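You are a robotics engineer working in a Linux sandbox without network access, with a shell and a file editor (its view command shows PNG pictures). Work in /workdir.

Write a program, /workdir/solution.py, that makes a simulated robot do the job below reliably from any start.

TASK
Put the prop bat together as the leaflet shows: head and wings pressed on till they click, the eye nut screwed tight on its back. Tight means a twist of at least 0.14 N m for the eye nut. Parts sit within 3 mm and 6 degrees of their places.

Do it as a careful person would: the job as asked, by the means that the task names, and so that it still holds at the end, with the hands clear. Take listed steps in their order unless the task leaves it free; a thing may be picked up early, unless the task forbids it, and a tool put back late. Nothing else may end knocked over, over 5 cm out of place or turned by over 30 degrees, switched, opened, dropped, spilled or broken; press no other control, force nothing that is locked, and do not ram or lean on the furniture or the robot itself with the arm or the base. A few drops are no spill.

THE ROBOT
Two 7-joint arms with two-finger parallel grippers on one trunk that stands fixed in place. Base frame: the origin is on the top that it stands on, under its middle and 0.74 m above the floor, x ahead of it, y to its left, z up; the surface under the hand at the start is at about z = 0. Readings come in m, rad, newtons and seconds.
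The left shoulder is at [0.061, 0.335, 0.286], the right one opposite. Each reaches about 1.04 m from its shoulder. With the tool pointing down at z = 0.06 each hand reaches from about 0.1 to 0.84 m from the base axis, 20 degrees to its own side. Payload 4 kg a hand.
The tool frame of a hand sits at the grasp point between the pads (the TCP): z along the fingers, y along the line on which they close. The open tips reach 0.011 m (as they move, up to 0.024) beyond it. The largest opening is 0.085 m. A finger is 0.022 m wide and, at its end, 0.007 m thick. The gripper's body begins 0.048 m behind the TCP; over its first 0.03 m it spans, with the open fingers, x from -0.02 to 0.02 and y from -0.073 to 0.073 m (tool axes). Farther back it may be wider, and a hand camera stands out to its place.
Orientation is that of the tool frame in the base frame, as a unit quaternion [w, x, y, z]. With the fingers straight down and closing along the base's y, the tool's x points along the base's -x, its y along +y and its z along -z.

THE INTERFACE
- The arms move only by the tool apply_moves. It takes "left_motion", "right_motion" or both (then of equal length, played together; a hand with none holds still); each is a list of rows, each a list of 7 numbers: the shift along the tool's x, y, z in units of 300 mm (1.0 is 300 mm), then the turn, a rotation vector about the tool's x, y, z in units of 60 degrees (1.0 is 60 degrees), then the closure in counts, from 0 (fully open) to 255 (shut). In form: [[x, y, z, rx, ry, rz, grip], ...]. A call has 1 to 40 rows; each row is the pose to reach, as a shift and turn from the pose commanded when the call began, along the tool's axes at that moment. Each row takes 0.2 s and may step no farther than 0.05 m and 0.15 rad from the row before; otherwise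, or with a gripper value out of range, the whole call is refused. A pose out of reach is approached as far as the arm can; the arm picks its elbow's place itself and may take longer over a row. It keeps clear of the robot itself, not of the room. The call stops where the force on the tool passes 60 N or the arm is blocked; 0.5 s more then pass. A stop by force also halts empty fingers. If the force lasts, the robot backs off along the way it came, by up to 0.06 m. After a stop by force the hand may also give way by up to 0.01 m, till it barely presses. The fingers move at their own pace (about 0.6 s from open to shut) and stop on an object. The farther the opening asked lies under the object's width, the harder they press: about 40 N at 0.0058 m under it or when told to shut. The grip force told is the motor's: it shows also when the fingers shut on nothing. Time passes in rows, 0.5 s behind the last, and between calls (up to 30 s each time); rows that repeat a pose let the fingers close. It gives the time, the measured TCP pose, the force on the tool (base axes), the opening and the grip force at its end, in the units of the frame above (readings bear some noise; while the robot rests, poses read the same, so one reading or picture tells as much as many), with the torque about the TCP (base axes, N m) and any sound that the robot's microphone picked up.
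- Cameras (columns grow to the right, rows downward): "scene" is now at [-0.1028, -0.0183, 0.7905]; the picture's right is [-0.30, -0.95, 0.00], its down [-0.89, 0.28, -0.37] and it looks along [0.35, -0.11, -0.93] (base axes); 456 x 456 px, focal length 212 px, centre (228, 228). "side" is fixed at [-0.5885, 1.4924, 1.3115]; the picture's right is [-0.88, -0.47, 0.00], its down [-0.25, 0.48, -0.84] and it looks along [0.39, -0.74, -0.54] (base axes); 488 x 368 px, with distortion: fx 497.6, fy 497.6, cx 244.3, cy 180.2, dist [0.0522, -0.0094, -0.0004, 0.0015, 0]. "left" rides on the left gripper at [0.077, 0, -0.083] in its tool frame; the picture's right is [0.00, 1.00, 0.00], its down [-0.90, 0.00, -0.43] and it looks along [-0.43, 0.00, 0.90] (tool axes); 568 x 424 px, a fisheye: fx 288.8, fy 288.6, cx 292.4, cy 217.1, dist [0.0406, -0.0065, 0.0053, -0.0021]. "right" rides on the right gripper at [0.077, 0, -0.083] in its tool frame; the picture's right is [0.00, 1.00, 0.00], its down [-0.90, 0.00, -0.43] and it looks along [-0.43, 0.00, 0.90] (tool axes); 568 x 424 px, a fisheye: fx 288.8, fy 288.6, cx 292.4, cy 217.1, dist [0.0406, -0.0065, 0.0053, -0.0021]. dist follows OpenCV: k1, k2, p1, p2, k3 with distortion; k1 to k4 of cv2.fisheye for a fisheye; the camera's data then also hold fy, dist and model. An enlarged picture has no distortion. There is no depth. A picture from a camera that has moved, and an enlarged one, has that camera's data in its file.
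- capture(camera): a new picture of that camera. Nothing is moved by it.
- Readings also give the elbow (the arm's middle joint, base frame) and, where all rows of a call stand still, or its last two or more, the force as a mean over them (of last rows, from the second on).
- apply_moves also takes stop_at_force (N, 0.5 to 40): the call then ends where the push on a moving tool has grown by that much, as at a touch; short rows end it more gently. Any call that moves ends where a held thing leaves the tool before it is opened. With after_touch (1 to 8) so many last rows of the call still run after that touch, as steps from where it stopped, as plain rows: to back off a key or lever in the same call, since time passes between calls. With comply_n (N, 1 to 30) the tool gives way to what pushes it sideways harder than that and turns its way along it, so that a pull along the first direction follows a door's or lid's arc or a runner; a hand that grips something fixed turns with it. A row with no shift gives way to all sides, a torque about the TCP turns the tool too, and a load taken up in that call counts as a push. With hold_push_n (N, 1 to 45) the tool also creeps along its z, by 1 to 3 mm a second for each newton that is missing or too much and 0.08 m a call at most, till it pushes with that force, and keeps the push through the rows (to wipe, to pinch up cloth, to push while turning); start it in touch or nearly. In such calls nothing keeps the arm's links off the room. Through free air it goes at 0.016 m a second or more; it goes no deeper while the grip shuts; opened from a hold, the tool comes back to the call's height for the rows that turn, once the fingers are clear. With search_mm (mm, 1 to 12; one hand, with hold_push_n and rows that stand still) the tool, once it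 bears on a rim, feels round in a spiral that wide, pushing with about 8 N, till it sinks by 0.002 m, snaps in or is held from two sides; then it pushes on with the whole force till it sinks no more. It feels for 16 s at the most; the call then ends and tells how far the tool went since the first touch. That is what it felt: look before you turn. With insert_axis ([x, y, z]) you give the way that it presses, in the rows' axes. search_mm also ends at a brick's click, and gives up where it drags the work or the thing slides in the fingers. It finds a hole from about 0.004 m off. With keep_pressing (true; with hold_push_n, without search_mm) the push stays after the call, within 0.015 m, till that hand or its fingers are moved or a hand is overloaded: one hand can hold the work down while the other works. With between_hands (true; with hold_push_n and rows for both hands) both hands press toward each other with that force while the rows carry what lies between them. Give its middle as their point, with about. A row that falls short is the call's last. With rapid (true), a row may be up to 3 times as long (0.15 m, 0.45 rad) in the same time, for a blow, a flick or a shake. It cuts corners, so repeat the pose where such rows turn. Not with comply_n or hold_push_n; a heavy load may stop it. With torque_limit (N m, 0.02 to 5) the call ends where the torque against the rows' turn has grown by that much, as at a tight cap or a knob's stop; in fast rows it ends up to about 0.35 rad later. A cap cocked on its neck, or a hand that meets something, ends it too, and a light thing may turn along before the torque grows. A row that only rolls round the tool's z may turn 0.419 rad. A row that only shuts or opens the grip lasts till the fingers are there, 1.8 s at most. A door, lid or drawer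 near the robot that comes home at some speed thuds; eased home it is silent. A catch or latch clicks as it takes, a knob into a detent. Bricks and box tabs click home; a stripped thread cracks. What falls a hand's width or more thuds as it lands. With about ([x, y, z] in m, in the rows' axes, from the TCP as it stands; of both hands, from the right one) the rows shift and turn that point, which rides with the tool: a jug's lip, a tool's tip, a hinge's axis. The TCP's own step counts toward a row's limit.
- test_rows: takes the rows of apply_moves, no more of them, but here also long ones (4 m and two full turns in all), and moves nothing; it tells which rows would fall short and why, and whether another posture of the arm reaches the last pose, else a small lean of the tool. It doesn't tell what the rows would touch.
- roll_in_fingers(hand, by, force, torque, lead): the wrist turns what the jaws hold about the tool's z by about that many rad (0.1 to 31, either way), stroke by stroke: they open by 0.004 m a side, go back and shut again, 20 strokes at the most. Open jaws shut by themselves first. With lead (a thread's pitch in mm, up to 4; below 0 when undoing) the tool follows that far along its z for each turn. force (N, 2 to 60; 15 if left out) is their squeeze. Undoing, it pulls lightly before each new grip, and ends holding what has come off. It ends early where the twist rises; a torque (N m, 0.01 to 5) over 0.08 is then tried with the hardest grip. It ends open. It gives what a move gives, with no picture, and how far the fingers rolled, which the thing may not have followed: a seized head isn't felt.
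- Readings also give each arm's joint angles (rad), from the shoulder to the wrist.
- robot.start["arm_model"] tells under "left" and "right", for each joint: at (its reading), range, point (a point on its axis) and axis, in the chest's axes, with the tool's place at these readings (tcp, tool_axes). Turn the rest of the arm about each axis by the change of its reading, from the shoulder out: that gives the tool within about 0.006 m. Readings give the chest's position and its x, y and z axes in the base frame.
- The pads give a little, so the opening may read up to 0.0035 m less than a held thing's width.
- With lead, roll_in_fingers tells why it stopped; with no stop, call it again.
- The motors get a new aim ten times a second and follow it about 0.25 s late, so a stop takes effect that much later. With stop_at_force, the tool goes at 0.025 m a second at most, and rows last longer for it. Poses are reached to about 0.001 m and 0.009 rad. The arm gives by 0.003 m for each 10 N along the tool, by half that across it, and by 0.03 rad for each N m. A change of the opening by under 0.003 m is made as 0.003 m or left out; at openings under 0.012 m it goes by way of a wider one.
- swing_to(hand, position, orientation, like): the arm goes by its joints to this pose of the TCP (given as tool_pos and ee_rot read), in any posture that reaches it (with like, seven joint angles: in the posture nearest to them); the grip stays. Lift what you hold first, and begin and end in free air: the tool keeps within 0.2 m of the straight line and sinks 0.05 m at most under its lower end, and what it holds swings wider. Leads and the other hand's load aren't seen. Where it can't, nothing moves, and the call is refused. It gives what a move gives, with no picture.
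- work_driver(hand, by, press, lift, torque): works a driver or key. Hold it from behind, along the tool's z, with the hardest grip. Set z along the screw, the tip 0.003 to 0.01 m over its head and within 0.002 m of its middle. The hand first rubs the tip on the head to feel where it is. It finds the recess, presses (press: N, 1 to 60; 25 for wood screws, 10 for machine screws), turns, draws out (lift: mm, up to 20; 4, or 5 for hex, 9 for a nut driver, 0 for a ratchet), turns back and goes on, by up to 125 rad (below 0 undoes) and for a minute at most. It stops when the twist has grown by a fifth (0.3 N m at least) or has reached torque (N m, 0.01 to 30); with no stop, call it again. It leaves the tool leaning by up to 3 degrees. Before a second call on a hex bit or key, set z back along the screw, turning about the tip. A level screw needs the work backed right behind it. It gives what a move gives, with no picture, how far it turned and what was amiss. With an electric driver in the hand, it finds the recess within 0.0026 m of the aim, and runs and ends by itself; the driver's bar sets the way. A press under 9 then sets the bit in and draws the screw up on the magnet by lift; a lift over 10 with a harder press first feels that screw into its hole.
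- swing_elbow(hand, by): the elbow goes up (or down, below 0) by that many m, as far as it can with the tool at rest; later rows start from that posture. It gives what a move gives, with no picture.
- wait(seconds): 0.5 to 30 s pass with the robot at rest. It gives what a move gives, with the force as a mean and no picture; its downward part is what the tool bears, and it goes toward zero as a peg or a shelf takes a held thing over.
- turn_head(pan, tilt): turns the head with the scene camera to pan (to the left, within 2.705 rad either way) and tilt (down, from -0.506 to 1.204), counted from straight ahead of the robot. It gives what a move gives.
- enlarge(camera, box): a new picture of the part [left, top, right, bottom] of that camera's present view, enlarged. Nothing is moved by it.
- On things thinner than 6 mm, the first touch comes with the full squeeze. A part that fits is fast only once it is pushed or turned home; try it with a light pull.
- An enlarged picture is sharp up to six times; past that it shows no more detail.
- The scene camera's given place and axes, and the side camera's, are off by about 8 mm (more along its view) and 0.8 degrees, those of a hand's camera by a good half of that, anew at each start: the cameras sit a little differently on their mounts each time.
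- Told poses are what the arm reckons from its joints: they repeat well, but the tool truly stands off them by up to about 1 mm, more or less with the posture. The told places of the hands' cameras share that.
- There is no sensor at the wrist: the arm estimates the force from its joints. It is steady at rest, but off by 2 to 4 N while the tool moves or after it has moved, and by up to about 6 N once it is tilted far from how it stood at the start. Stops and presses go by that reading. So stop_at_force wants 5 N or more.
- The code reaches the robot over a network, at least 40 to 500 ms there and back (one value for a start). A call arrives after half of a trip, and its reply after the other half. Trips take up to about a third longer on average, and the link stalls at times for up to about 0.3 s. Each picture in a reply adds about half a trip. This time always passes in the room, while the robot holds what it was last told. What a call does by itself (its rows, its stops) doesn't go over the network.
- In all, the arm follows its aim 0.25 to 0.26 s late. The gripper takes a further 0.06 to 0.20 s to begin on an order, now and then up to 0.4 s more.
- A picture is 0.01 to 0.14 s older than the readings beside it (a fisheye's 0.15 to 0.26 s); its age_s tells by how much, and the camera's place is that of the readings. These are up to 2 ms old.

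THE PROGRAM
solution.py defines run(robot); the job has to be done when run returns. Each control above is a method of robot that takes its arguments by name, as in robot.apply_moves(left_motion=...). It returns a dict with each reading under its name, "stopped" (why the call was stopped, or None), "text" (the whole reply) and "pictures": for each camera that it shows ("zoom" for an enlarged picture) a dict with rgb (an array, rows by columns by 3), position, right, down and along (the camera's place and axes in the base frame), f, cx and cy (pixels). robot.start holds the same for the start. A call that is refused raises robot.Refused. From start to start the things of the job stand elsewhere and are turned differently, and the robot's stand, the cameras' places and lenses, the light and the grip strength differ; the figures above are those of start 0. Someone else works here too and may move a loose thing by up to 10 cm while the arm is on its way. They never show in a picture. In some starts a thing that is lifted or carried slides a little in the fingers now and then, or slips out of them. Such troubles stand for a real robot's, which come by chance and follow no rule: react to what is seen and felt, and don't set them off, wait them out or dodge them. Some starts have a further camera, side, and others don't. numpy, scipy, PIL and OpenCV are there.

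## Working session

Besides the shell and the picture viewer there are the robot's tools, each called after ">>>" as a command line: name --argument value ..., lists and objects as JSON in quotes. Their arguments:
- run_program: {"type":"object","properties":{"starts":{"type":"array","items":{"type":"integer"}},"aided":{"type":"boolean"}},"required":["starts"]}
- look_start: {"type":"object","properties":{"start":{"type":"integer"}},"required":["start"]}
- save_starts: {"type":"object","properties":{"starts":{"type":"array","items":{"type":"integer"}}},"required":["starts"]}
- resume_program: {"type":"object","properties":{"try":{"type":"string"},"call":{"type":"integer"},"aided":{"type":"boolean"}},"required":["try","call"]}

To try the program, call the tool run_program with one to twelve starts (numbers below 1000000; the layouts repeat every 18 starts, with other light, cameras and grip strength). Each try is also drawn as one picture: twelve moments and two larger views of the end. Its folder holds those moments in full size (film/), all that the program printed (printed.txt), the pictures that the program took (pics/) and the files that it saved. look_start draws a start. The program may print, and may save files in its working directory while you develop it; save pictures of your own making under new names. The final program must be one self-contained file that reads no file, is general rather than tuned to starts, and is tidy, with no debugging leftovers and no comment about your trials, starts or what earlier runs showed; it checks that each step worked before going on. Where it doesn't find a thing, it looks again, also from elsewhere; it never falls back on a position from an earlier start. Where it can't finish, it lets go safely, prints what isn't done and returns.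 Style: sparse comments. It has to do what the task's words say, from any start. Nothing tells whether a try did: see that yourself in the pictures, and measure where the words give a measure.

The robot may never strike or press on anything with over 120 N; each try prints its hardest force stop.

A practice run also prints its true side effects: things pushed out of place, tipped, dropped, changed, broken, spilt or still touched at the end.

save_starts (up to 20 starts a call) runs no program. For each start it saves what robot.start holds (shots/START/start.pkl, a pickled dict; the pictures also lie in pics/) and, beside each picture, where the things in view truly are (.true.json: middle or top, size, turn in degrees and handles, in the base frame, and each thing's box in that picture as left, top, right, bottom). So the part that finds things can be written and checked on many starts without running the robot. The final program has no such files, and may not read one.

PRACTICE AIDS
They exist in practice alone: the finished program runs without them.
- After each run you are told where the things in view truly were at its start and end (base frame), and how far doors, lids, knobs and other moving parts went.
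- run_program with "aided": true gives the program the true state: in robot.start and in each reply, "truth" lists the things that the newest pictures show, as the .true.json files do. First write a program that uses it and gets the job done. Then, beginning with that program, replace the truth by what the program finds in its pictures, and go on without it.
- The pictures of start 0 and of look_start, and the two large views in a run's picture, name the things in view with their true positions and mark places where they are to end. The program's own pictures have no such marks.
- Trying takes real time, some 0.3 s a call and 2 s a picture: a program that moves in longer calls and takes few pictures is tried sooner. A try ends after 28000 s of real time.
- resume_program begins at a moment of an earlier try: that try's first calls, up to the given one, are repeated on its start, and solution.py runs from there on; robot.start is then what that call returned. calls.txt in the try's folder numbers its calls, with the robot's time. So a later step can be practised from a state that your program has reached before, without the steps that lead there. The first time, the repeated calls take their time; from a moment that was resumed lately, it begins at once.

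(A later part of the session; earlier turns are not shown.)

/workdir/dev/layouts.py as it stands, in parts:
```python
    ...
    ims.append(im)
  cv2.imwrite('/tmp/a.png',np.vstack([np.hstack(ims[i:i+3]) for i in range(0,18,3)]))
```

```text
truly, at the start (base frame, m): bat body middle [0.428, -0.182, 0.042], turned -72.0 degrees; bat head middle [0.363, -0.019, 0.016], turned 10.0 degrees; left bat wing middle [0.229, -0.154, 0.008], turned 23.0 degrees; right bat wing middle [0.1, 0.052, 0.008], turned 178.0 degrees; eye nut middle [0.21, -0.336, 0.006], turned -116.0 degrees; bat leaflet middle [0.617, 0.008, 0.133], turned -91.0 degrees
truly, at the end (base frame, m): bat body middle [0.428, -0.182, 0.042], turned -72.0 degrees; bat head middle [0.363, -0.019, 0.016], turned 10.0 degrees; left bat wing middle [0.229, -0.154, 0.008], turned 23.0 degrees; right bat wing middle [0.1, 0.052, 0.008], turned 178.0 degrees; eye nut middle [0.21, -0.336, 0.006], turned -116.0 degrees; tall picket middle [0.278, 0.753, 0.089], turned -90.0 degrees; tall picket middle [0.278, 0.697, 0.089], turned -90.0 degrees; short picket middle [0.222, 0.697, 0.074], turned -90.0 degrees
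001  0.0035]
right [ 0.36 -0.2   0.36] [ 0.41  0.33  0.36  0.    0.   -1.98] [-0.002, 0.054, -0.424, 1.639, 0.021, 1.454, -2.002] [ 0.41  0.04  0.    1.65 -0.    1.45 -1.98] [0.0017 0.0076]
right [0.36 0.05 0.36] [ 0.9   0.48  0.36  0.    0.   -2.47] [0.586, 0.473, -0.564, 1.148, 0.248, 1.588, -2.662] [ 0.9   0.42  0.    1.16 -0.    1.57 -2.47] [0.0021 0.008 ]
right [ 0.43 -0.18  0.2 ] [ 0.39  0.4   0.2   0.    0.   -2.2 ] [0.024, 0.374, -0.478, 1.817, 0.202, 0.998, -2.402] [ 0.39  0.33  0.    1.83 -0.    0.98 -2.2 ] [0.0005 0.0002]
right [ 0.45 -0.2   0.3 ] [ 0.32  0.41  0.3  -0.    0.   -1.04] [-0.218, 0.344, -0.744, 1.562, 0.236, 1.328, -1.267] [ 0.32  0.26  0.    1.58  0.    1.3  -1.04] [0.0009 0.0039]
right [ 0.43 -0.18  0.2 ] [ 0.38  0.39  0.2  -0.    0.    0.  ] [-0.29, 0.501, -0.96, 1.815, 0.464, 1.072, -0.468] [0.38 0.32 0.   1.84 0.   0.98 0.  ] [0.0003 0.006 ]
right [ 0.43 -0.15  0.3 ] [ 0.45  0.41  0.3  -0.   -0.    1.04] [-0.367, 0.574, -1.34, 1.559, 0.567, 1.454, 0.483] [0.45 0.26 0.   1.58 0.   1.3  1.04] [0.001  0.0075]
right [ 0.43 -0.18  0.2 ] [ 0.38  0.4   0.2   0.   -0.    2.2 ] [-0.457, 0.876, -1.532, 1.803, 0.894, 1.393, 1.312] [ 0.38  0.33  0.    1.83 -0.    0.98  2.2 ] [0.0002 0.0028]
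   elbow [-0.063, 0.401, -0.6, 1.81, 0.265, 1.014, 1.937] 52.6 None
right [ 0.43 -0.18  0.4 ] [ 0.38  0.4   0.4  -0.    0.    2.2 ] [-0.098, 0.257, -0.648, 1.316, 0.155, 1.62, 2.053] [0.38 0.2  0.   1.33 0.   1.61 2.2 ] [0.0009 0.002 ]
right [ 0.26 -0.73  0.4 ] [-1.1   0.45  0.4  -0.    0.   -0.  ] [-0.874, 0.333, 0.356, 1.169, -0.117, 1.655, 0.106] [-1.1   0.33  0.    1.16  0.    1.65  0.  ] [0.0014 0.006 ]
left [0.36 0.55 0.36] [ 0.63  0.37  0.36 -0.   -0.    0.94] [-0.66, 0.136, -0.03, 1.543, 0.005, 1.456, -0.941] [-0.63  0.14  0.    1.53 -0.    1.46 -0.94] [0.0006 0.008 ]
left [0.36 0.3  0.36] [-0.1   0.3   0.36  0.   -0.    1.67] [-0.239, -0.014, -0.323, 1.7, -0.009, 1.461, -1.655] [ 0.1  -0.02  0.    1.71  0.    1.45 -1.67] [0.0005 0.0087]
left [0.36 0.05 0.36] [-0.75  0.41  0.36  0.   -0.    2.32] [0.307, 0.288, -0.616, 1.407, 0.169, 1.503, -2.482] [ 0.75  0.23  0.    1.42  0.    1.49 -2.32] [0.0012 0.0072]
left [ 0.36 -0.2   0.36] [-1.06  0.61  0.36  0.   -0.    2.63] [0.962, 0.864, -0.492, 0.4, 0.394, 1.916, -2.73] [ 1.06  0.83  0.    0.41  0.    1.9  -2.63] [0.0011 0.004 ]
left [0.26 0.73 0.4 ] [ 1.1   0.45  0.4  -0.   -0.    0.  ] [-1.517, 0.408, -0.703, 1.14, 0.262, 1.679, -0.216] [-1.1   0.33  0.    1.16 -0.    1.65 -0.  ] [0.0009 0.003 ]

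start 23: the program ran to its end; ended at 88 s after 67 calls; force stops 0; side effects: none; picture: runs/018_start23/film.png
truly, at the start (base frame, m): bat body middle [0.393, -0.239, 0.042], turned -21.0 degrees; bat head middle [0.245, 0.061, 0.016], turned 92.0 degrees; left bat wing middle [0.133, -0.138, 0.008], turned 108.0 degrees; right bat wing middle [0.123, 0.114, 0.008], turned 2.0 degrees; eye nut middle [0.404, -0.044, 0.006], turned -89.0 degrees; bat leaflet middle [0.597, -0.042, 0.133], turned -91.0 degrees
truly, at the end (base frame, m): bat body middle [0.393, -0.239, 0.042], turned -21.0 degrees; bat head middle [0.245, 0.061, 0.016], turned 92.0 degrees; left bat wing middle [0.133, -0.138, 0.008], turned 108.0 degrees; right bat wing middle [0.123, 0.114, 0.008], turned 2.0 degrees; eye nut middle [0.404, -0.044, 0.006], turned -89.0 degrees; tall picket middle [0.278, 0.753, 0.089], turned -90.0 degrees; tall picket middle [0.278, 0.697, 0.089], turned -90.0 degrees; short picket middle [0.222, 0.697, 0.074], turned -90.0 degrees
1  0.0066]
right [ 0.36 -0.2   0.36] [ 0.41  0.33  0.36  0.    0.   -1.98] [0.0, 0.051, -0.424, 1.642, 0.019, 1.454, -1.993] [ 0.41  0.04  0.    1.65 -0.    1.45 -1.98] [0.0004 0.0024]
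right [0.36 0.05 0.36] [ 0.9   0.48  0.36  0.    0.   -2.47] [0.588, 0.473, -0.555, 1.141, 0.243, 1.593, -2.658] [ 0.9   0.42  0.    1.16 -0.    1.57 -2.47] [0.0005 0.0053]
right [ 0.39 -0.24  0.2 ] [ 0.27  0.35  0.2   0.    0.   -2.2 ] [-0.066, 0.248, -0.401, 1.976, 0.115, 0.935, -2.321] [ 0.27  0.23  0.    1.98 -0.    0.93 -2.2 ] [0.0007 0.0052]
right [ 0.41 -0.26  0.3 ] [ 0.19  0.36  0.3  -0.    0.   -1.03] [-0.302, 0.185, -0.592, 1.714, 0.11, 1.278, -1.154] [ 0.19  0.14  0.    1.73  0.    1.27 -1.03] [0.0009 0.0058]
right [ 0.39 -0.24  0.2 ] [ 0.27  0.34  0.2  -0.    0.    0.  ] [-0.361, 0.316, -0.787, 1.969, 0.272, 0.967, -0.293] [0.27 0.22 0.   1.99 0.   0.93 0.  ] [0.0007 0.0049]
right [ 0.4  -0.21  0.3 ] [ 0.34  0.36  0.3  -0.   -0.    1.03] [-0.548, 0.302, -1.133, 1.71, 0.279, 1.304, 0.728] [0.34 0.14 0.   1.73 0.   1.27 1.03] [0.0007 0.0084]
right [ 0.39 -0.24  0.2 ] [ 0.26  0.35  0.2   0.   -0.    2.2 ] [-0.651, 0.576, -1.333, 1.955, 0.627, 1.126, 1.522] [ 0.26  0.23  0.    1.98 -0.    0.93  2.2 ] [0.0001 0.0036]
   elbow [0.176, 0.229, -0.099, 1.979, 0.03, 0.937, 2.173] 53.1 None
right [ 0.39 -0.24  0.4 ] [ 0.26  0.35  0.4  -0.    0.    2.2 ] [0.157, 0.08, -0.112, 1.478, 0.01, 1.585, 2.194] [0.26 0.08 0.   1.48 0.   1.58 2.2 ] [0.0002 0.0019]
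right [ 0.26 -0.73  0.4 ] [-1.1   0.45  0.4  -0.    0.   -0.  ] [-0.611, 0.379, 0.805, 1.182, -0.278, 1.684, 0.248] [-1.1   0.33  0.    1.16  0.    1.65  0.  ] [0.0005 0.0065]
left [0.36 0.55 0.36] [ 0.63  0.37  0.36 -0.   -0.    0.94] [-0.661, 0.143, -0.031, 1.534, 0.005, 1.464, -0.946] [-0.63  0.14  0.    1.53 -0.    1.46 -0.94] [0.0007 0.0063]
left [0.36 0.3  0.36] [-0.1   0.3   0.36  0.   -0.    1.67] [-0.241, -0.023, -0.323, 1.709, -0.009, 1.452, -1.648] [ 0.1  -0.02  0.    1.71  0.    1.45 -1.67] [0.0014 0.006 ]
left [0.36 0.05 0.36] [-0.75  0.41  0.36  0.   -0.    2.32] [0.298, 0.29, -0.621, 1.405, 0.168, 1.501, -2.48] [ 0.75  0.23  0.    1.42  0.    1.49 -2.32] [0.0005 0.0028]
left [ 0.36 -0.2   0.36] [-1.06  0.61  0.36  0.   -0.    2.63] [0.963, 0.871, -0.487, 0.384, 0.387, 1.923, -2.73] [ 1.06  0.83  0.    0.41  0.    1.9  -2.63] [0.0013 0.0084]
left [0.26 0.73 0.4 ] [ 1.1   0.45  0.4  -0.   -0.    0.  ] [-1.531, 0.41, -0.723, 1.138, 0.267, 1.681, -0.222] [-1.1   0.33  0.    1.16 -0.    1.65 -0.  ] [0.0011 0.0049]

start 24: the program ran to its end; ended at 105 s after 67 calls; force stops 0; side effects: none; picture: runs/018_start24/film.png
truly, at the start (base frame, m): bat body middle [0.203, -0.557, 0.042], turned -119.0 degrees; bat head middle [0.341, -0.53, 0.016], turned 75.0 degrees; left bat wing middle [0.106, -0.717, 0.008], turned 112.0 degrees; right bat wing middle [0.198, -0.333, 0.008], turned -158.0 degrees; eye nut middle [0.373, -0.668, 0.006], turned -26.0 degrees; fence leaflet middle [0.614, 0.02, 0.133], turned -90.0 degrees; small headstone middle [0.33, -0.185, 0.044], turned -90.0 degrees; fence cross rail middle [0.33, 0.02, 0.006], turned -90.0 degrees; finial middle [0.267, -0.155, 0.024], turned 90.0 degrees; finial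 middle [0.267, -0.213, 0.024], turned 90.0 degrees; finial middle [0.211, -0.155, 0.024], turned 90.0 degrees; finial middle [0.211, -0.213, 0.024], turned 90.0 degrees; tall picket middle [0.278, 0.197, 0.089], turned -90.0 degrees; short picket middle [0.222, 0.197, 0.074], turned -90.0 degrees; tall picket middle [0.278, 0.253, 0.089], turned -90.0 degrees
truly, at the end (base frame, m): bat body middle [0.203, -0.557, 0.042], turned -119.0 degrees; bat head middle [0.341, -0.53, 0.016], turned 75.0 degrees; left bat wing middle [0.106, -0.717, 0.008], turned 112.0 degrees; right bat wing middle [0.198, -0.333, 0.008], turned -158.0 degrees; eye nut middle [0.373, -0.668, 0.006], turned -26.0 degrees
6 -0.2   0.36] [ 0.41  0.33  0.36  0.    0.   -1.98] [0.007, 0.051, -0.419, 1.641, 0.017, 1.457, -1.993] [ 0.41  0.04  0.    1.65 -0.    1.45 -1.98] [0.0015 0.0053]
right [0.36 0.05 0.36] [ 0.9   0.48  0.36  0.    0.   -2.47] [0.567, 0.473, -0.592, 1.152, 0.258, 1.587, -2.669] [ 0.9   0.42  0.    1.16 -0.    1.57 -2.47] [0.0009 0.006 ]
right [ 0.2  -0.56  0.2 ] [-1.    0.27  0.2   0.    0.   -2.21] [-0.761, 0.042, 0.253, 2.197, -0.007, 0.897, -2.192] [-1.    0.06  0.    2.19 -0.    0.89 -2.21] [0.002  0.0083]
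right [ 0.19 -0.58  0.3 ] [-1.1   0.28  0.3  -0.    0.   -1.01] [-0.777, -0.047, 0.311, 1.929, 0.017, 1.262, -1.028] [-1.1  -0.04  0.    1.92  0.    1.26 -1.01] [0.0002 0.0048]
right [ 0.2  -0.56  0.2 ] [-1.01  0.27  0.2  -0.    0.   -0.  ] [-0.728, 0.045, 0.297, 2.201, -0.014, 0.899, 0.023] [-1.01  0.05  0.    2.2   0.    0.89  0.  ] [0.0007 0.0027]
right [ 0.23 -0.55  0.3 ] [-0.92  0.28  0.3  -0.   -0.    1.01] [-0.648, -0.054, 0.258, 1.936, 0.016, 1.253, 0.991] [-0.92 -0.04  0.    1.92  0.    1.26  1.01] [0.0011 0.0065]
right [ 0.2  -0.56  0.2 ] [-1.01  0.27  0.2   0.   -0.    2.21] [-0.696, 0.056, 0.34, 2.196, -0.024, 0.899, 2.248] [-1.01  0.06  0.    2.19 -0.    0.89  2.21] [0.0009 0.006 ]
   elbow [-0.696, 0.054, 0.34, 2.196, -0.024, 0.899, 2.246] 64.7 None
right [ 0.2  -0.56  0.4 ] [-1.01  0.27  0.4   0.    0.    2.21] [-0.644, -0.122, 0.321, 1.667, 0.037, 1.592, 2.157] [-1.01 -0.1   0.    1.66 -0.    1.59  2.21] [0.0008 0.004 ]
right [ 0.26 -0.73  0.4 ] [-1.1   0.45  0.4  -0.    0.   -0.  ] [-0.731, 0.353, 0.593, 1.176, -0.199, 1.667, 0.178] [-1.1   0.33  0.    1.16  0.    1.65  0.  ] [0.0008 0.0048]
left [0.36 0.55 0.36] [ 0.63  0.37  0.36 -0.   -0.    0.94] [-0.628, 0.14, 0.005, 1.541, 0.002, 1.461, -0.939] [-0.63  0.14  0.    1.53 -0.    1.46 -0.94] [0.0017 0.0028]
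left [0.36 0.3  0.36] [-0.1   0.3   0.36  0.   -0.    1.67] [-0.202, -0.017, -0.291, 1.703, -0.002, 1.456, -1.66] [ 0.1  -0.02  0.    1.71  0.    1.45 -1.67] [0.0005 0.0028]
left [0.36 0.05 0.36] [-0.75  0.41  0.36  0.   -0.    2.32] [0.319, 0.286, -0.593, 1.4, 0.161, 1.504, -2.475] [ 0.75  0.23  0.    1.42  0.    1.49 -2.32] [0.0005 0.0028]
left [ 0.36 -0.2   0.36] [-1.06  0.61  0.36  0.   -0.    2.63] [0.963, 0.86, -0.478, 0.4, 0.379, 1.913, -2.726] [ 1.06  0.83  0.    0.41  0.    1.9  -2.63] [0.0014 0.0028]
left [0.26 0.73 0.4 ] [ 1.1   0.45  0.4  -0.   -0.    0.  ] [-1.506, 0.394, -0.67, 1.148, 0.243, 1.669, -0.206] [-1.1   0.33  0.    1.16 -0.    1.65 -0.  ] [0.0008 0.0091]

start 25: the program ran to its end; ended at 97 s after 81 calls; force stops 0; side effects: none; picture: runs/018_start25/film.png
truly, at the start (base frame, m): bat body middle [0.35, -0.086, 0.042], turned -83.0 degrees; bat head middle [0.372, 0.059, 0.016], turned 174.0 degrees; left bat wing middle [0.186, -0.155, 0.008], turned -180.0 degrees; right bat wing middle [0.348, 0.193, 0.008], turned 92.0 degrees; eye nut middle [0.301, 0.077, 0.006], turned 175.0 degrees; bat leaflet middle [0.578, 0.067, 0.133], turned -87.0 degrees; small headstone middle [0.33, 0.315, 0.044], turned -90.0 degrees; finial middle [0.267, 0.287, 0.024], turned 90.0 degrees; finial middle [0.267, 0.345, 0.024], turned 90.0 degrees; finial middle [0.211, 0.287, 0.024], turned 90.0 degrees; finial middle [0.211, 0.345, 0.024], turned 90.0 degrees
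truly, at the end (base frame, m): bat body middle [0.35, -0.086, 0.042], turned -83.0 degrees; bat head middle [0.372, 0.059, 0.016], turned 174.0 degrees; left bat wing middle [0.186, -0.155, 0.008], turned -180.0 degrees; right bat wing middle [0.348, 0.193, 0.008], turned 92.0 degrees; eye nut middle [0.301, 0.077, 0.006], turned 175.0 degrees; tall picket middle [0.278, 0.697, 0.089], turned -90.0 degrees
 1.857, 0.948, 1.464, 1.215] [ 0.7   0.29  0.    1.88 -0.    0.96  2.2 ] [0.0003 0.0029]
   elbow [0.29, 0.342, -0.529, 1.871, 0.208, 0.983, 1.99] 50.0 None
right [ 0.35 -0.09  0.4 ] [ 0.7   0.38  0.4  -0.    0.    2.2 ] [0.244, 0.195, -0.572, 1.375, 0.108, 1.6, 2.093] [0.7  0.16 0.   1.39 0.   1.6  2.2 ] [0.0006 0.0035]
right [ 0.26 -0.73  0.4 ] [-1.1   0.45  0.4  -0.    0.   -0.  ] [-0.74, 0.347, 0.571, 1.173, -0.182, 1.67, 0.164] [-1.1   0.33  0.    1.16  0.    1.65  0.  ] [0.0015 0.0058]
left [0.36 0.55 0.36] [ 0.63  0.37  0.36 -0.   -0.    0.94] [-0.695, 0.145, -0.068, 1.529, 0.01, 1.47, -0.946] [-0.63  0.14  0.    1.53 -0.    1.46 -0.94] [0.0003 0.002 ]
left [0.36 0.3  0.36] [-0.1   0.3   0.36  0.   -0.    1.67] [-0.267, -0.017, -0.356, 1.707, -0.003, 1.452, -1.658] [ 0.1  -0.02  0.    1.71  0.    1.45 -1.67] [0.0011 0.002 ]
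left [0.36 0.05 0.36] [-0.75  0.41  0.36  0.   -0.    2.32] [0.29, 0.293, -0.639, 1.403, 0.178, 1.504, -2.492] [ 0.75  0.23  0.    1.42  0.    1.49 -2.32] [0.0007 0.0049]
left [ 0.36 -0.2   0.36] [-1.06  0.61  0.36  0.   -0.    2.63] [0.956, 0.862, -0.511, 0.407, 0.405, 1.913, -2.737] [ 1.06  0.83  0.    0.41  0.    1.9  -2.63] [0.0016 0.0014]
left hand would fall short: row 13, 14, 15, 16, 17, 18, 19 (row 13: joint 6, 7 at its end (1 is at the shoulder); short by 0.002 m and 1.78 rad; another posture of the arm reaches the last pose)
left hand would fall short: row 13, 14 (row 13: joint 6, 7 at its end (1 is at the shoulder); short by 0.001 m and 1.658 rad; another posture of the arm reaches the last pose)
left [ 0.35 -0.08  0.2 ] [-0.96  0.51  0.2  -0.   -0.   -0.  ] [0.387, 0.824, -1.115, 1.435, 0.738, 1.34, -0.578] [ 0.96  0.55  0.    1.46 -0.    1.13 -0.  ] [0.0015 0.0048]
left [ 0.38 -0.08  0.3 ] [-0.91  0.52  0.3  -0.   -0.    1.05] [0.473, 0.668, -0.899, 1.154, 0.506, 1.532, -1.407] [ 0.91  0.52  0.    1.18 -0.    1.44 -1.05] [0.0017 0.0049]
left [ 0.35 -0.09  0.2 ] [-0.96  0.51  0.2   0.   -0.    2.2 ] [0.618, 0.644, -0.599, 1.424, 0.375, 1.196, -2.501] [ 0.96  0.56  0.    1.45  0.    1.13 -2.2 ] [0.0009 0.009 ]
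   elbow [0.864, 0.572, -0.166, 1.438, 0.103, 1.147, -2.283] 89.0 None
left [ 0.35 -0.09  0.4 ] [-0.96  0.51  0.4   0.    0.01  2.2 ] [0.892, 0.49, -0.148, 0.92, 0.077, 1.735, -2.248] [ 0.97  0.5   0.    0.9   0.    1.75 -2.2 ] [0.0016 0.0102]
left [0.26 0.73 0.4 ] [ 1.1   0.45  0.4  -0.   -0.    0.  ] [-1.007, 0.328, 0.143, 1.162, -0.044, 1.653, 0.044] [-1.1   0.33  0.    1.16 -0.    1.65 -0.  ] [0.001  0.0073]

start 26: the program ran to its end; ended at 82 s after 64 calls; force stops 0; side effects: none; picture: runs/018_start26/film.png
truly, at the start (base frame, m): bat body middle [0.103, -0.185, 0.042], turned 136.0 degrees; bat head middle [0.295, -0.099, 0.016], turned 20.0 degrees; left bat wing middle [0.293, -0.266, 0.008], turned -116.0 degrees; right bat wing middle [0.287, 0.018, 0.008], turned -131.0 degrees; eye nut middle [0.219, -0.114, 0.006], turned 77.0 degrees; bat leaflet middle [0.593, -0.122, 0.133], turned -95.0 degrees; small headstone middle [0.33, 0.215, 0.044], turned -90.0 degrees; finial middle [0.267, 0.187, 0.024], turned 90.0 degrees
truly, at the end (base frame, m): bat body middle [0.103, -0.185, 0.042], turned 136.0 degrees; bat head middle [0.295, -0.099, 0.016], turned 20.0 degrees; left bat wing middle [0.293, -0.266, 0.008], turned -116.0 degrees; right bat wing middle [0.287, 0.018, 0.008], turned -131.0 degrees; eye nut middle [0.219, -0.114, 0.006], turned 77.0 degrees; tall picket middle [0.278, 0.653, 0.089], turned -90.0 degrees; short picket middle [0.222, 0.653, 0.074], turned -90.0 degrees; tall picket middle [0.278, 0.597, 0.089], turned -90.0 degrees; short picket middle [0.222, 0.597, 0.074], turned -90.0 degrees
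.41  0.33  0.36  0.    0.   -1.98] [-0.017, 0.052, -0.452, 1.641, 0.028, 1.456, -2.009] [ 0.41  0.04  0.    1.65 -0.    1.45 -1.98] [0.001  0.0057]
right [0.36 0.05 0.36] [ 0.9   0.48  0.36  0.    0.   -2.47] [0.579, 0.471, -0.569, 1.145, 0.246, 1.59, -2.656] [ 0.9   0.42  0.    1.16 -0.    1.57 -2.47] [0.001  0.0076]
right [ 0.26 -0.73  0.4 ] [-1.1   0.45  0.4  -0.    0.   -0.  ] [-1.384, 0.367, -0.464, 1.143, 0.166, 1.663, -0.134] [-1.1   0.33  0.    1.16  0.    1.65  0.  ] [0.0015 0.0043]
left [0.36 0.55 0.36] [ 0.63  0.37  0.36 -0.   -0.    0.94] [-0.641, 0.141, -0.009, 1.538, 0.005, 1.461, -0.941] [-0.63  0.14  0.    1.53 -0.    1.46 -0.94] [0.0008 0.0045]
left [0.36 0.3  0.36] [-0.1   0.3   0.36  0.   -0.    1.67] [-0.216, -0.017, -0.302, 1.702, -0.005, 1.456, -1.656] [ 0.1  -0.02  0.    1.71  0.    1.45 -1.67] [0.0011 0.0014]
left [0.36 0.05 0.36] [-0.75  0.41  0.36  0.   -0.    2.32] [0.302, 0.284, -0.613, 1.407, 0.161, 1.499, -2.478] [ 0.75  0.23  0.    1.42  0.    1.49 -2.32] [0.0006 0.004 ]
left [ 0.36 -0.2   0.36] [-1.06  0.61  0.36  0.   -0.    2.63] [0.96, 0.866, -0.487, 0.398, 0.386, 1.916, -2.719] [ 1.06  0.83  0.    0.41  0.    1.9  -2.63] [0.0004 0.0063]
left hand would fall short: row 13, 14, 15, 16, 17, 18, 19, 20, 21 (row 13: the arm would meet the robot's body; short by 0.006 m and 2.321 rad; another posture of the arm reaches the last pose)
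left hand would fall short: row 13, 14, 15, 16 (row 13: the arm would meet the robot's body; short by 0.007 m and 2.356 rad; another posture of the arm reaches the last pose)
left [ 0.1  -0.18  0.2 ] [-1.49  0.51  0.2  -0.   -0.   -0.  ] [0.916, 0.871, -1.175, 1.395, 0.803, 1.391, -0.604] [ 1.49  0.58  0.    1.42 -0.    1.14 -0.  ] [0.0007 0.0052]
left [ 0.13 -0.2   0.3 ] [-1.44  0.53  0.3  -0.   -0.    1.05] [0.997, 0.705, -0.942, 1.121, 0.548, 1.559, -1.426] [ 1.44  0.55  0.    1.14 -0.    1.46 -1.05] [0.0008 0.0046]
left [ 0.1  -0.19  0.2 ] [-1.49  0.52  0.2   0.   -0.    2.2 ] [1.119, 0.675, -0.661, 1.393, 0.424, 1.215, -2.531] [ 1.49  0.58  0.    1.41  0.    1.15 -2.2 ] [0.0004 0.0021]
   elbow [1.271, 0.614, -0.372, 1.401, 0.23, 1.168, -2.381] 70.6 None
left [ 0.1  -0.19  0.4 ] [-1.49  0.52  0.4   0.   -0.    2.2 ] [1.328, 0.543, -0.358, 0.859, 0.187, 1.765, -2.313] [ 1.49  0.52  0.    0.87  0.    1.75 -2.2 ] [0.0004 0.0007]
left [0.26 0.73 0.4 ] [ 1.1   0.45  0.4  -0.   -0.    0.  ] [-1.058, 0.33, 0.07, 1.154, -0.019, 1.66, 0.019] [-1.1   0.33  0.    1.16 -0.    1.65 -0.  ] [0.0021 0.0053]

start 27: the program ran to its end; ended at 122 s after 80 calls; force stops 0; side effects: none; picture: runs/018_start27/film.png
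truly, at the start (base frame, m): bat body middle [0.277, 0.16, 0.042], turned 34.0 degrees; bat head middle [0.358, -0.043, 0.016], turned -77.0 degrees; left bat wing middle [0.163, -0.174, 0.008], turned -178.0 degrees; right bat wing middle [0.415, -0.16, 0.008], turned 1.0 degrees; eye nut middle [0.289, -0.273, 0.006], turned -6.0 degrees; bat leaflet middle [0.626, -0.155, 0.133], turned -91.0 degrees; small headstone middle [0.33, 0.315, 0.044], turned -90.0 degrees; finial middle [0.267, 0.287, 0.024], turned 90.0 degrees
truly, at the end (base frame, m): bat body middle [0.277, 0.16, 0.042], turned 34.0 degrees; bat head middle [0.358, -0.043, 0.016], turned -77.0 degrees; left bat wing middle [0.163, -0.174, 0.008], turned -178.0 degrees; right bat wing middle [0.415, -0.16, 0.008], turned 1.0 degrees; eye nut middle [0.289, -0.273, 0.006], turned -6.0 degrees
 [0.578, 1.105, -1.518, 1.302, 1.108, 1.648, 1.473] [ 1.15  0.62  0.    1.33 -0.    1.19  2.2 ] [0.0008 0.0029]
   elbow [1.031, 0.639, -0.209, 1.323, 0.134, 1.196, 2.107] 63.5 None
right [0.28 0.16 0.4 ] [ 1.15  0.54  0.4  -0.    0.    2.2 ] [1.052, 0.595, -0.244, 0.752, 0.141, 1.808, 2.133] [1.15 0.59 0.   0.75 0.   1.81 2.2 ] [0.0007 0.    ]
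right [ 0.26 -0.73  0.4 ] [-1.1   0.45  0.4  -0.    0.   -0.  ] [-0.543, 0.398, 0.923, 1.183, -0.319, 1.696, 0.286] [-1.1   0.33  0.    1.16  0.    1.65  0.  ] [0.0021 0.0085]
left [0.36 0.55 0.36] [ 0.63  0.37  0.36 -0.   -0.    0.94] [-0.66, 0.141, -0.035, 1.534, 0.014, 1.466, -0.949] [-0.63  0.14  0.    1.53 -0.    1.46 -0.94] [0.0004 0.0085]
left [0.36 0.3  0.36] [-0.1   0.3   0.36  0.   -0.    1.67] [-0.241, -0.021, -0.325, 1.709, -0.007, 1.449, -1.651] [ 0.1  -0.02  0.    1.71  0.    1.45 -1.67] [0.0005 0.0063]
left [0.36 0.05 0.36] [-0.75  0.41  0.36  0.   -0.    2.32] [0.298, 0.286, -0.621, 1.403, 0.164, 1.499, -2.482] [ 0.75  0.23  0.    1.42  0.    1.49 -2.32] [0.0014 0.0045]
left [ 0.36 -0.2   0.36] [-1.06  0.61  0.36  0.   -0.    2.63] [0.962, 0.867, -0.492, 0.391, 0.391, 1.922, -2.726] [ 1.06  0.83  0.    0.41  0.    1.9  -2.63] [0.0006 0.0024]
left hand would fall short: row 13, 14, 15, 16 (row 13: joint 6, 7 at its end (1 is at the shoulder); short by 0.003 m and 1.1 rad; another posture of the arm reaches the last pose)
left hand would fall short: row 13 (row 13: joint 7 at its end (1 is at the shoulder); short by 0.01 m and 2.182 rad; another posture of the arm reaches the last pose)
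left [0.28 0.16 0.2 ] [-0.66  0.27  0.2  -0.   -0.    0.  ] [-0.501, 0.384, -1.452, 2.154, 0.457, 0.988, -0.541] [ 0.66  0.07  0.    2.18 -0.    0.89 -0.  ] [0.001  0.0045]
left [0.3  0.17 0.3 ] [-0.57  0.29  0.3  -0.   -0.    1.01] [-0.829, 0.045, -1.417, 1.878, 0.047, 1.255, -1.037] [ 0.57 -0.02  0.    1.91 -0.    1.26 -1.01] [0.0007 0.002 ]
left [0.28 0.16 0.2 ] [-0.67  0.28  0.2   0.   -0.    2.21] [-0.248, 0.185, -1.033, 2.14, 0.202, 0.923, -2.442] [ 0.67  0.08  0.    2.17 -0.    0.9  -2.21] [0.0008 0.0084]
   elbow [0.368, 0.089, -0.325, 2.157, 0.04, 0.906, -2.253] 113.5 None
left [0.28 0.16 0.4 ] [-0.67  0.28  0.4   0.    0.    2.21] [0.445, -0.084, -0.201, 1.637, -0.012, 1.59, -2.183] [ 0.67 -0.09  0.    1.64  0.    1.59 -2.21] [0.0004 0.    ]
left [0.26 0.73 0.4 ] [ 1.1   0.45  0.4  -0.   -0.    0.  ] [-0.792, 0.34, 0.485, 1.176, -0.154, 1.658, 0.143] [-1.1   0.33  0.    1.16 -0.    1.65 -0.  ] [0.0009 0.006 ]

start 30: the program ran to its end; ended at 107 s after 81 calls; force stops 0; side effects: none; picture: runs/018_start30/film.png
truly, at the start (base frame, m): bat body middle [0.383, -0.009, 0.042], turned -91.0 degrees; bat head middle [0.276, 0.037, 0.016], turned 110.0 degrees; left bat wing middle [0.123, -0.186, 0.008], turned 40.0 degrees; right bat wing middle [0.22, 0.174, 0.008], turned -61.0 degrees; eye nut middle [0.419, -0.221, 0.006], turned -157.0 degrees; bat leaflet middle [0.563, 0.006, 0.133], turned -89.0 degrees; small headstone middle [0.33, 0.315, 0.044], turned -90.0 degrees; finial middle [0.267, 0.287, 0.024], turned 90.0 degrees; finial middle [0.267, 0.345, 0.024], turned 90.0 degrees; finial middle [0.211, 0.287, 0.024], turned 90.0 degrees; finial middle [0.211, 0.345, 0.024], turned 90.0 degrees
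truly, at the end (base frame, m): bat body middle [0.383, -0.009, 0.042], turned -91.0 degrees; bat head middle [0.276, 0.037, 0.016], turned 110.0 degrees; left bat wing middle [0.123, -0.186, 0.008], turned 40.0 degrees; right bat wing middle [0.22, 0.174, 0.008], turned -61.0 degrees; eye nut middle [0.419, -0.221, 0.006], turned -157.0 degrees; tall picket middle [0.278, 0.697, 0.089], turned -90.0 degrees
, -1.609, 1.611, 1.051, 1.581, 1.3] [ 0.78  0.45  0.    1.64 -0.    1.05  2.2 ] [0.0005 0.004 ]
   elbow [0.691, 0.457, -0.119, 1.63, 0.056, 1.063, 2.157] 54.9 None
right [ 0.38 -0.01  0.4 ] [0.78 0.46 0.4  0.   0.01 2.21] [0.7, 0.354, -0.12, 1.129, 0.038, 1.667, 2.173] [ 0.78  0.35  0.    1.13 -0.    1.67  2.21] [0.0009 0.002 ]
right [ 0.26 -0.73  0.4 ] [-1.1   0.45  0.4  -0.    0.   -0.  ] [-0.515, 0.419, 0.991, 1.176, -0.351, 1.712, 0.316] [-1.1   0.33  0.    1.16  0.    1.65  0.  ] [0.0021 0.0063]
left [0.36 0.55 0.36] [ 0.63  0.37  0.36 -0.   -0.    0.94] [-0.67, 0.141, -0.037, 1.536, 0.002, 1.466, -0.934] [-0.63  0.14  0.    1.53 -0.    1.46 -0.94] [0.0012 0.004 ]
left [0.36 0.3  0.36] [-0.1   0.3   0.36  0.   -0.    1.67] [-0.243, -0.017, -0.33, 1.707, -0.005, 1.452, -1.656] [ 0.1  -0.02  0.    1.71  0.    1.45 -1.67] [0.0008 0.0014]
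left [0.36 0.05 0.36] [-0.75  0.41  0.36  0.   -0.    2.32] [0.298, 0.29, -0.616, 1.405, 0.164, 1.501, -2.478] [ 0.75  0.23  0.    1.42  0.    1.49 -2.32] [0.001 0.002]
left [ 0.36 -0.2   0.36] [-1.06  0.61  0.36  0.   -0.    2.63] [0.96, 0.864, -0.489, 0.401, 0.389, 1.915, -2.728] [ 1.06  0.83  0.    0.41  0.    1.9  -2.63] [0.0008 0.002 ]
left hand would fall short: row 13, 14, 15, 16, 17, 18 (row 13: joint 6, 7 at its end (1 is at the shoulder); short by 0.002 m and 1.466 rad; another posture of the arm reaches the last pose)
left hand would fall short: row 13, 14 (row 13: joint 6, 7 at its end (1 is at the shoulder); short by 0.001 m and 1.571 rad; another posture of the arm reaches the last pose)
left [ 0.38 -0.01  0.2 ] [-0.81  0.47  0.2  -0.   -0.   -0.  ] [0.168, 0.754, -1.138, 1.573, 0.703, 1.279, -0.604] [ 0.81  0.47  0.    1.6  -0.    1.07 -0.  ] [0.0004 0.0057]
left [ 0.41 -0.    0.3 ] [-0.76  0.48  0.3  -0.   -0.    1.05] [0.243, 0.579, -0.916, 1.312, 0.45, 1.463, -1.417] [ 0.76  0.43  0.    1.34 -0.    1.38 -1.05] [0.0004 0.0055]
left [ 0.38 -0.01  0.2 ] [-0.81  0.47  0.2   0.   -0.    2.2 ] [0.426, 0.552, -0.595, 1.578, 0.332, 1.114, -2.491] [ 0.81  0.48  0.    1.59  0.    1.07 -2.2 ] [0.0006 0.003 ]
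   elbow [0.49, 0.531, -0.49, 1.58, 0.269, 1.1, -2.435] 97.5 None
left [ 0.38 -0.01  0.4 ] [-0.81  0.47  0.4  -0.    0.    2.2 ] [0.538, 0.419, -0.478, 1.075, 0.188, 1.686, -2.344] [ 0.81  0.38  0.    1.08 -0.    1.68 -2.2 ] [0.0005 0.002 ]
left [0.26 0.73 0.4 ] [ 1.1   0.45  0.4  -0.   -0.    0.  ] [-1.262, 0.344, -0.255, 1.15, 0.087, 1.656, -0.07] [-1.1   0.33  0.    1.16 -0.    1.65 -0.  ] [0.0004 0.002 ]

start 31: the program ran to its end; ended at 128 s after 81 calls; force stops 0; side effects: none; picture: runs/018_start31/film.png
truly, at the start (base frame, m): bat body middle [0.378, -0.144, 0.042], turned -117.0 degrees; bat head middle [0.341, 0.234, 0.016], turned 19.0 degrees; left bat wing middle [0.195, -0.065, 0.008], turned -4.0 degrees; right bat wing middle [0.343, 0.096, 0.008], turned -167.0 degrees; eye nut middle [0.163, -0.273, 0.006], turned -132.0 degrees; bat leaflet middle [0.607, 0.05, 0.133], turned -91.0 degrees; small headstone middle [0.33, 0.315, 0.044], turned -90.0 degrees; finial middle [0.267, 0.287, 0.024], turned 90.0 degrees; finial middle [0.211, 0.287, 0.024], turned 90.0 degrees; finial middle [0.267, 0.345, 0.024], turned 90.0 degrees; finial middle [0.211, 0.345, 0.024], turned 90.0 degrees
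truly, at the end (base frame, m): bat body middle [0.378, -0.144, 0.042], turned -117.0 degrees; bat head middle [0.341, 0.234, 0.016], turned 19.0 degrees; left bat wing middle [0.195, -0.065, 0.008], turned -4.0 degrees; right bat wing middle [0.343, 0.096, 0.008], turned -167.0 degrees; eye nut middle [0.163, -0.273, 0.006], turned -132.0 degrees; tall picket middle [0.278, 0.697, 0.089], turned -90.0 degrees
, 0.873, 1.365, 1.283] [ 0.53  0.27  0.    1.92 -0.    0.95  2.2 ] [0.0008 0.0029]
   elbow [0.054, 0.335, -0.6, 1.899, 0.225, 0.976, 1.972] 64.5 None
right [ 0.38 -0.14  0.4 ] [0.52 0.37 0.4  0.   0.   2.2 ] [0.002, 0.176, -0.642, 1.403, 0.105, 1.597, 2.096] [ 0.52  0.13  0.    1.42 -0.    1.59  2.2 ] [0.0005 0.002 ]
right [ 0.26 -0.73  0.4 ] [-1.1   0.45  0.4  -0.    0.   -0.  ] [-0.843, 0.333, 0.408, 1.171, -0.134, 1.66, 0.122] [-1.1   0.33  0.    1.16  0.    1.65  0.  ] [0.0009 0.0048]
left [0.36 0.55 0.36] [ 0.63  0.37  0.36 -0.   -0.    0.94] [-0.641, 0.14, -0.003, 1.536, 0.0, 1.464, -0.934] [-0.63  0.14  0.    1.53 -0.    1.46 -0.94] [0.0002 0.0028]
left [0.36 0.3  0.36] [-0.1   0.3   0.36  0.   -0.    1.67] [-0.215, -0.016, -0.302, 1.705, -0.005, 1.457, -1.656] [ 0.1  -0.02  0.    1.71  0.    1.45 -1.67] [0.001  0.0063]
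left [0.36 0.05 0.36] [-0.75  0.41  0.36  0.   -0.    2.32] [0.298, 0.29, -0.621, 1.403, 0.169, 1.503, -2.484] [ 0.75  0.23  0.    1.42  0.    1.49 -2.32] [0.0006 0.002 ]
left [ 0.36 -0.2   0.36] [-1.06  0.61  0.36  0.   -0.    2.63] [0.963, 0.866, -0.49, 0.394, 0.396, 1.918, -2.726] [ 1.06  0.83  0.    0.41  0.    1.9  -2.63] [0.0009 0.0045]
left hand would fall short: row 13, 14, 15, 16, 17, 18, 19 (row 13: joint 6, 7 at its end (1 is at the shoulder); short by 0.002 m and 1.92 rad; another posture of the arm reaches the last pose)
left hand would fall short: row 13, 14, 15 (row 13: joint 6, 7 at its end (1 is at the shoulder); short by 0.001 m and 2.129 rad; another posture of the arm reaches the last pose)
left [ 0.38 -0.14  0.2 ] [-0.98  0.57  0.2  -0.   -0.    0.  ] [0.543, 0.916, -1.03, 1.159, 0.757, 1.445, -0.483] [ 0.98  0.7   0.    1.19 -0.    1.25 -0.  ] [0.001  0.0075]
left [ 0.41 -0.14  0.3 ] [-0.94  0.58  0.3  -0.   -0.    1.06] [0.637, 0.801, -0.81, 0.864, 0.548, 1.641, -1.339] [ 0.94  0.7   0.    0.87 -0.    1.57 -1.06] [0.0004 0.0075]
left [ 0.38 -0.15  0.2 ] [-0.98  0.57  0.2   0.   -0.    2.2 ] [0.707, 0.78, -0.579, 1.162, 0.412, 1.316, -2.473] [ 0.98  0.71  0.    1.18  0.    1.26 -2.2 ] [0.0013 0.0057]
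   elbow [0.874, 0.719, -0.216, 1.171, 0.154, 1.269, -2.302] 116.4 None
left [ 0.38 -0.14  0.4 ] [-0.98  0.57  0.4   0.    0.    2.2 ] [0.935, 0.723, -0.18, 0.506, 0.131, 1.922, -2.244] [ 0.98  0.72  0.    0.51  0.    1.92 -2.2 ] [0.0012 0.    ]
left [0.26 0.73 0.4 ] [ 1.1   0.45  0.4  -0.   -0.    0.  ] [-1.129, 0.335, -0.033, 1.155, 0.005, 1.649, 0.003] [-1.1   0.33  0.    1.16 -0.    1.65 -0.  ] [0.0019 0.0083]

start 32: the program ran to its end; ended at 102 s after 67 calls; force stops 0; side effects: none; picture: runs/018_start32/film.png
truly, at the start (base frame, m): bat body middle [0.171, 0.148, 0.042], turned 174.0 degrees; bat head middle [0.375, 0.144, 0.016], turned -94.0 degrees; left bat wing middle [0.086, -0.189, 0.008], turned -174.0 degrees; right bat wing middle [0.412, 0.008, 0.008], turned 50.0 degrees; eye nut middle [0.132, -0.013, 0.006], turned -120.0 degrees; fence leaflet middle [0.614, 0.47, 0.133], turned -90.0 degrees; bat leaflet middle [0.624, -0.067, 0.133], turned -92.0 degrees; small headstone middle [0.33, 0.265, 0.044], turned -90.0 degrees; fence cross rail middle [0.33, 0.47, 0.006], turned -90.0 degrees; finial middle [0.267, 0.295, 0.024], turned 90.0 degrees; finial middle [0.267, 0.237, 0.024], turned 90.0 degrees; tall picket middle [0.278, 0.647, 0.089], turned -90.0 degrees; finial middle [0.211, 0.295, 0.024], turned 90.0 degrees
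truly, at the end (base frame, m): bat body middle [0.171, 0.148, 0.042], turned 174.0 degrees; bat head middle [0.375, 0.144, 0.016], turned -94.0 degrees; left bat wing middle [0.086, -0.189, 0.008], turned -174.0 degrees; right bat wing middle [0.412, 0.008, 0.008], turned 50.0 degrees; eye nut middle [0.132, -0.013, 0.006], turned -120.0 degrees; tall picket middle [0.278, 0.703, 0.089], turned -90.0 degrees; tall picket middle [0.278, 0.647, 0.089], turned -90.0 degrees; short picket middle [0.222, 0.703, 0.074], turned -90.0 degrees; short picket middle [0.222, 0.647, 0.074], turned -90.0 degrees
.    1.45 -1.19] [0.001  0.0065]
right [ 0.36 -0.2   0.36] [ 0.41  0.33  0.36  0.    0.   -1.98] [0.012, 0.054, -0.412, 1.639, 0.019, 1.456, -2.002] [ 0.41  0.04  0.    1.65 -0.    1.45 -1.98] [0.0007 0.0063]
right [0.36 0.05 0.36] [ 0.9   0.48  0.36  0.    0.   -2.47] [0.572, 0.476, -0.583, 1.143, 0.251, 1.593, -2.665] [ 0.9   0.42  0.    1.16 -0.    1.57 -2.47] [0.0004 0.0032]
right [0.17 0.15 0.2 ] [ 1.35  0.49  0.2   0.    0.   -2.2 ] [0.927, 0.634, -0.705, 1.487, 0.429, 1.183, -2.557] [ 1.35  0.53  0.    1.51 -0.    1.11 -2.2 ] [0.0006 0.0033]
right [0.2  0.15 0.3 ] [ 1.29  0.5   0.3  -0.    0.   -1.05] [0.775, 0.668, -1.014, 1.225, 0.548, 1.527, -1.463] [ 1.29  0.48  0.    1.25  0.    1.41 -1.05] [0.0009 0.009 ]
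right [0.17 0.15 0.2 ] [ 1.34  0.49  0.2  -0.    0.   -0.  ] [0.71, 0.85, -1.236, 1.501, 0.817, 1.368, -0.66] [1.34 0.52 0.   1.52 0.   1.1  0.  ] [0.0002 0.0066]
right [0.15 0.17 0.3 ] [ 1.39  0.5   0.3  -0.   -0.    1.05] [0.794, 0.894, -1.499, 1.225, 0.908, 1.73, 0.393] [1.39 0.48 0.   1.25 0.   1.41 1.05] [0.0004 0.0025]
right [0.17 0.15 0.2 ] [ 1.34  0.49  0.2   0.   -0.    2.2 ] [0.684, 1.138, -1.655, 1.484, 1.143, 1.684, 1.335] [ 1.34  0.53  0.    1.51 -0.    1.11  2.2 ] [0.0006 0.0036]
   elbow [1.126, 0.553, -0.339, 1.499, 0.195, 1.122, 2.042] 59.7 None
right [0.17 0.15 0.4 ] [ 1.34  0.49  0.4  -0.   -0.    2.2 ] [1.154, 0.468, -0.356, 0.977, 0.159, 1.719, 2.096] [1.34 0.44 0.   0.99 0.   1.71 2.2 ] [0.0007 0.002 ]
right [ 0.26 -0.73  0.4 ] [-1.1   0.45  0.4  -0.    0.   -0.  ] [-0.534, 0.408, 0.948, 1.176, -0.33, 1.707, 0.295] [-1.1   0.33  0.    1.16  0.    1.65  0.  ] [0.0022 0.0048]
left [0.36 0.55 0.36] [ 0.63  0.37  0.36 -0.   -0.    0.94] [-0.658, 0.138, -0.026, 1.539, 0.005, 1.461, -0.937] [-0.63  0.14  0.    1.53 -0.    1.46 -0.94] [0.0004 0.0049]
left [0.36 0.3  0.36] [-0.1   0.3   0.36  0.   -0.    1.67] [-0.234, -0.017, -0.318, 1.703, -0.007, 1.452, -1.651] [ 0.1  -0.02  0.    1.71  0.    1.45 -1.67] [0.0009 0.0035]
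left [0.36 0.05 0.36] [-0.75  0.41  0.36  0.   -0.    2.32] [0.297, 0.293, -0.625, 1.4, 0.169, 1.503, -2.484] [ 0.75  0.23  0.    1.42  0.    1.49 -2.32] [0.0013 0.0028]
left [ 0.36 -0.2   0.36] [-1.06  0.61  0.36  0.   -0.    2.63] [0.958, 0.866, -0.496, 0.398, 0.394, 1.916, -2.726] [ 1.06  0.83  0.    0.41  0.    1.9  -2.63] [0.001 0.   ]
left [0.26 0.73 0.4 ] [ 1.1   0.45  0.4  -0.   -0.    0.  ] [-1.524, 0.405, -0.716, 1.134, 0.267, 1.684, -0.22] [-1.1   0.33  0.    1.16 -0.    1.65 -0.  ] [0.0032 0.0069]
```

```bash
cd /workdir; ls runs; grep -c "SHORT\|REFUSED" runs/0[12]*/printed.txt; grep -h "SHORT\|REFUSED" runs/01[89]*/printed.txt runs/02*/printed.txt | cut -c1-250
```

```text
002_start0
003_start3
004_start11
005_start11
006_start11
007_start11
008_start1
009_start1
010_start1
011_start1
012_start1
013_start1
014_start1
015_start9
016_start18
017_start18
018_start19
018_start20
018_start21
018_start22
018_start23
018_start24
018_start25
018_start26
018_start27
018_start30
018_start31
018_start32
runs/010_start1/printed.txt:0
runs/011_start1/printed.txt:0
runs/012_start1/printed.txt:0
runs/013_start1/printed.txt:0
runs/014_start1/printed.txt:0
runs/015_start9/printed.txt:0
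runs/016_start18/printed.txt:6
runs/017_start18/printed.txt:0
runs/018_start19/printed.txt:0
runs/018_start20/printed.txt:0
runs/018_start21/printed.txt:0
runs/018_start22/printed.txt:0
runs/018_start23/printed.txt:0
runs/018_start24/printed.txt:0
runs/018_start25/printed.txt:0
runs/018_start26/printed.txt:0
runs/018_start27/printed.txt:0
runs/018_start30/printed.txt:0
runs/018_start31/printed.txt:0
runs/018_start32/printed.txt:0grep: runs/02*/printed.txt: No such file or directory
```

```bash
cd /workdir && cat > dev/lg.py <<'EOF'
import pickle,glob,sys,cv2,numpy as np
def load(run,start='*'):
    d=glob.glob(f'/workdir/runs/{int(run):03d}_start{start}')[0]
    return pickle.load(open(d+'/log.pkl','rb'))
def sheet(ims,cols,size=None,gamma=0.8,tags=None,out='/tmp/a.png'):
    o=[]
    for i,im in enumerate(ims):
        if im.ndim==2: im=np.dstack([im]*3)
        if size: im=cv2.resize(im,(size,int(size*im.shape[0]/im.shape[1])),interpolation=cv2.INTER_AREA)
        im=(255*(im/255.)**gamma).astype(np.uint8).copy()
        if tags: cv2.putText(im,str(tags[i]),(4,16),0,0.5,(255,255,0),1)
        o.append(im)
    h=max(i.shape[0] for i in o); w=max(i.shape[1] for i in o)
    S=np.zeros((((len(o)+cols-1)//cols)*h,cols*w,3),np.uint8)
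    for i,im in enumerate(o):
        r,c=divmod(i,cols); S[r*h:r*h+im.shape[0],c*w:c*w+im.shape[1]]=im
    cv2.imwrite(out,S[:,:,::-1])
EOF
python3 -c "
import sys; sys.path.insert(0,'dev')
from lg import *
ims=[]
st,L=load(18,24)
ims+=[list(o['pictures'].values())[0]['rgb'] for n,kw,o in L if n=='capture']
st,L=load(18,31)
ims+=[list(o['pictures'].values())[0]['rgb'] for n,kw,o in L if n=='capture'][2:6]
sheet(ims,3,500)
"
```

```text
(no output)
```

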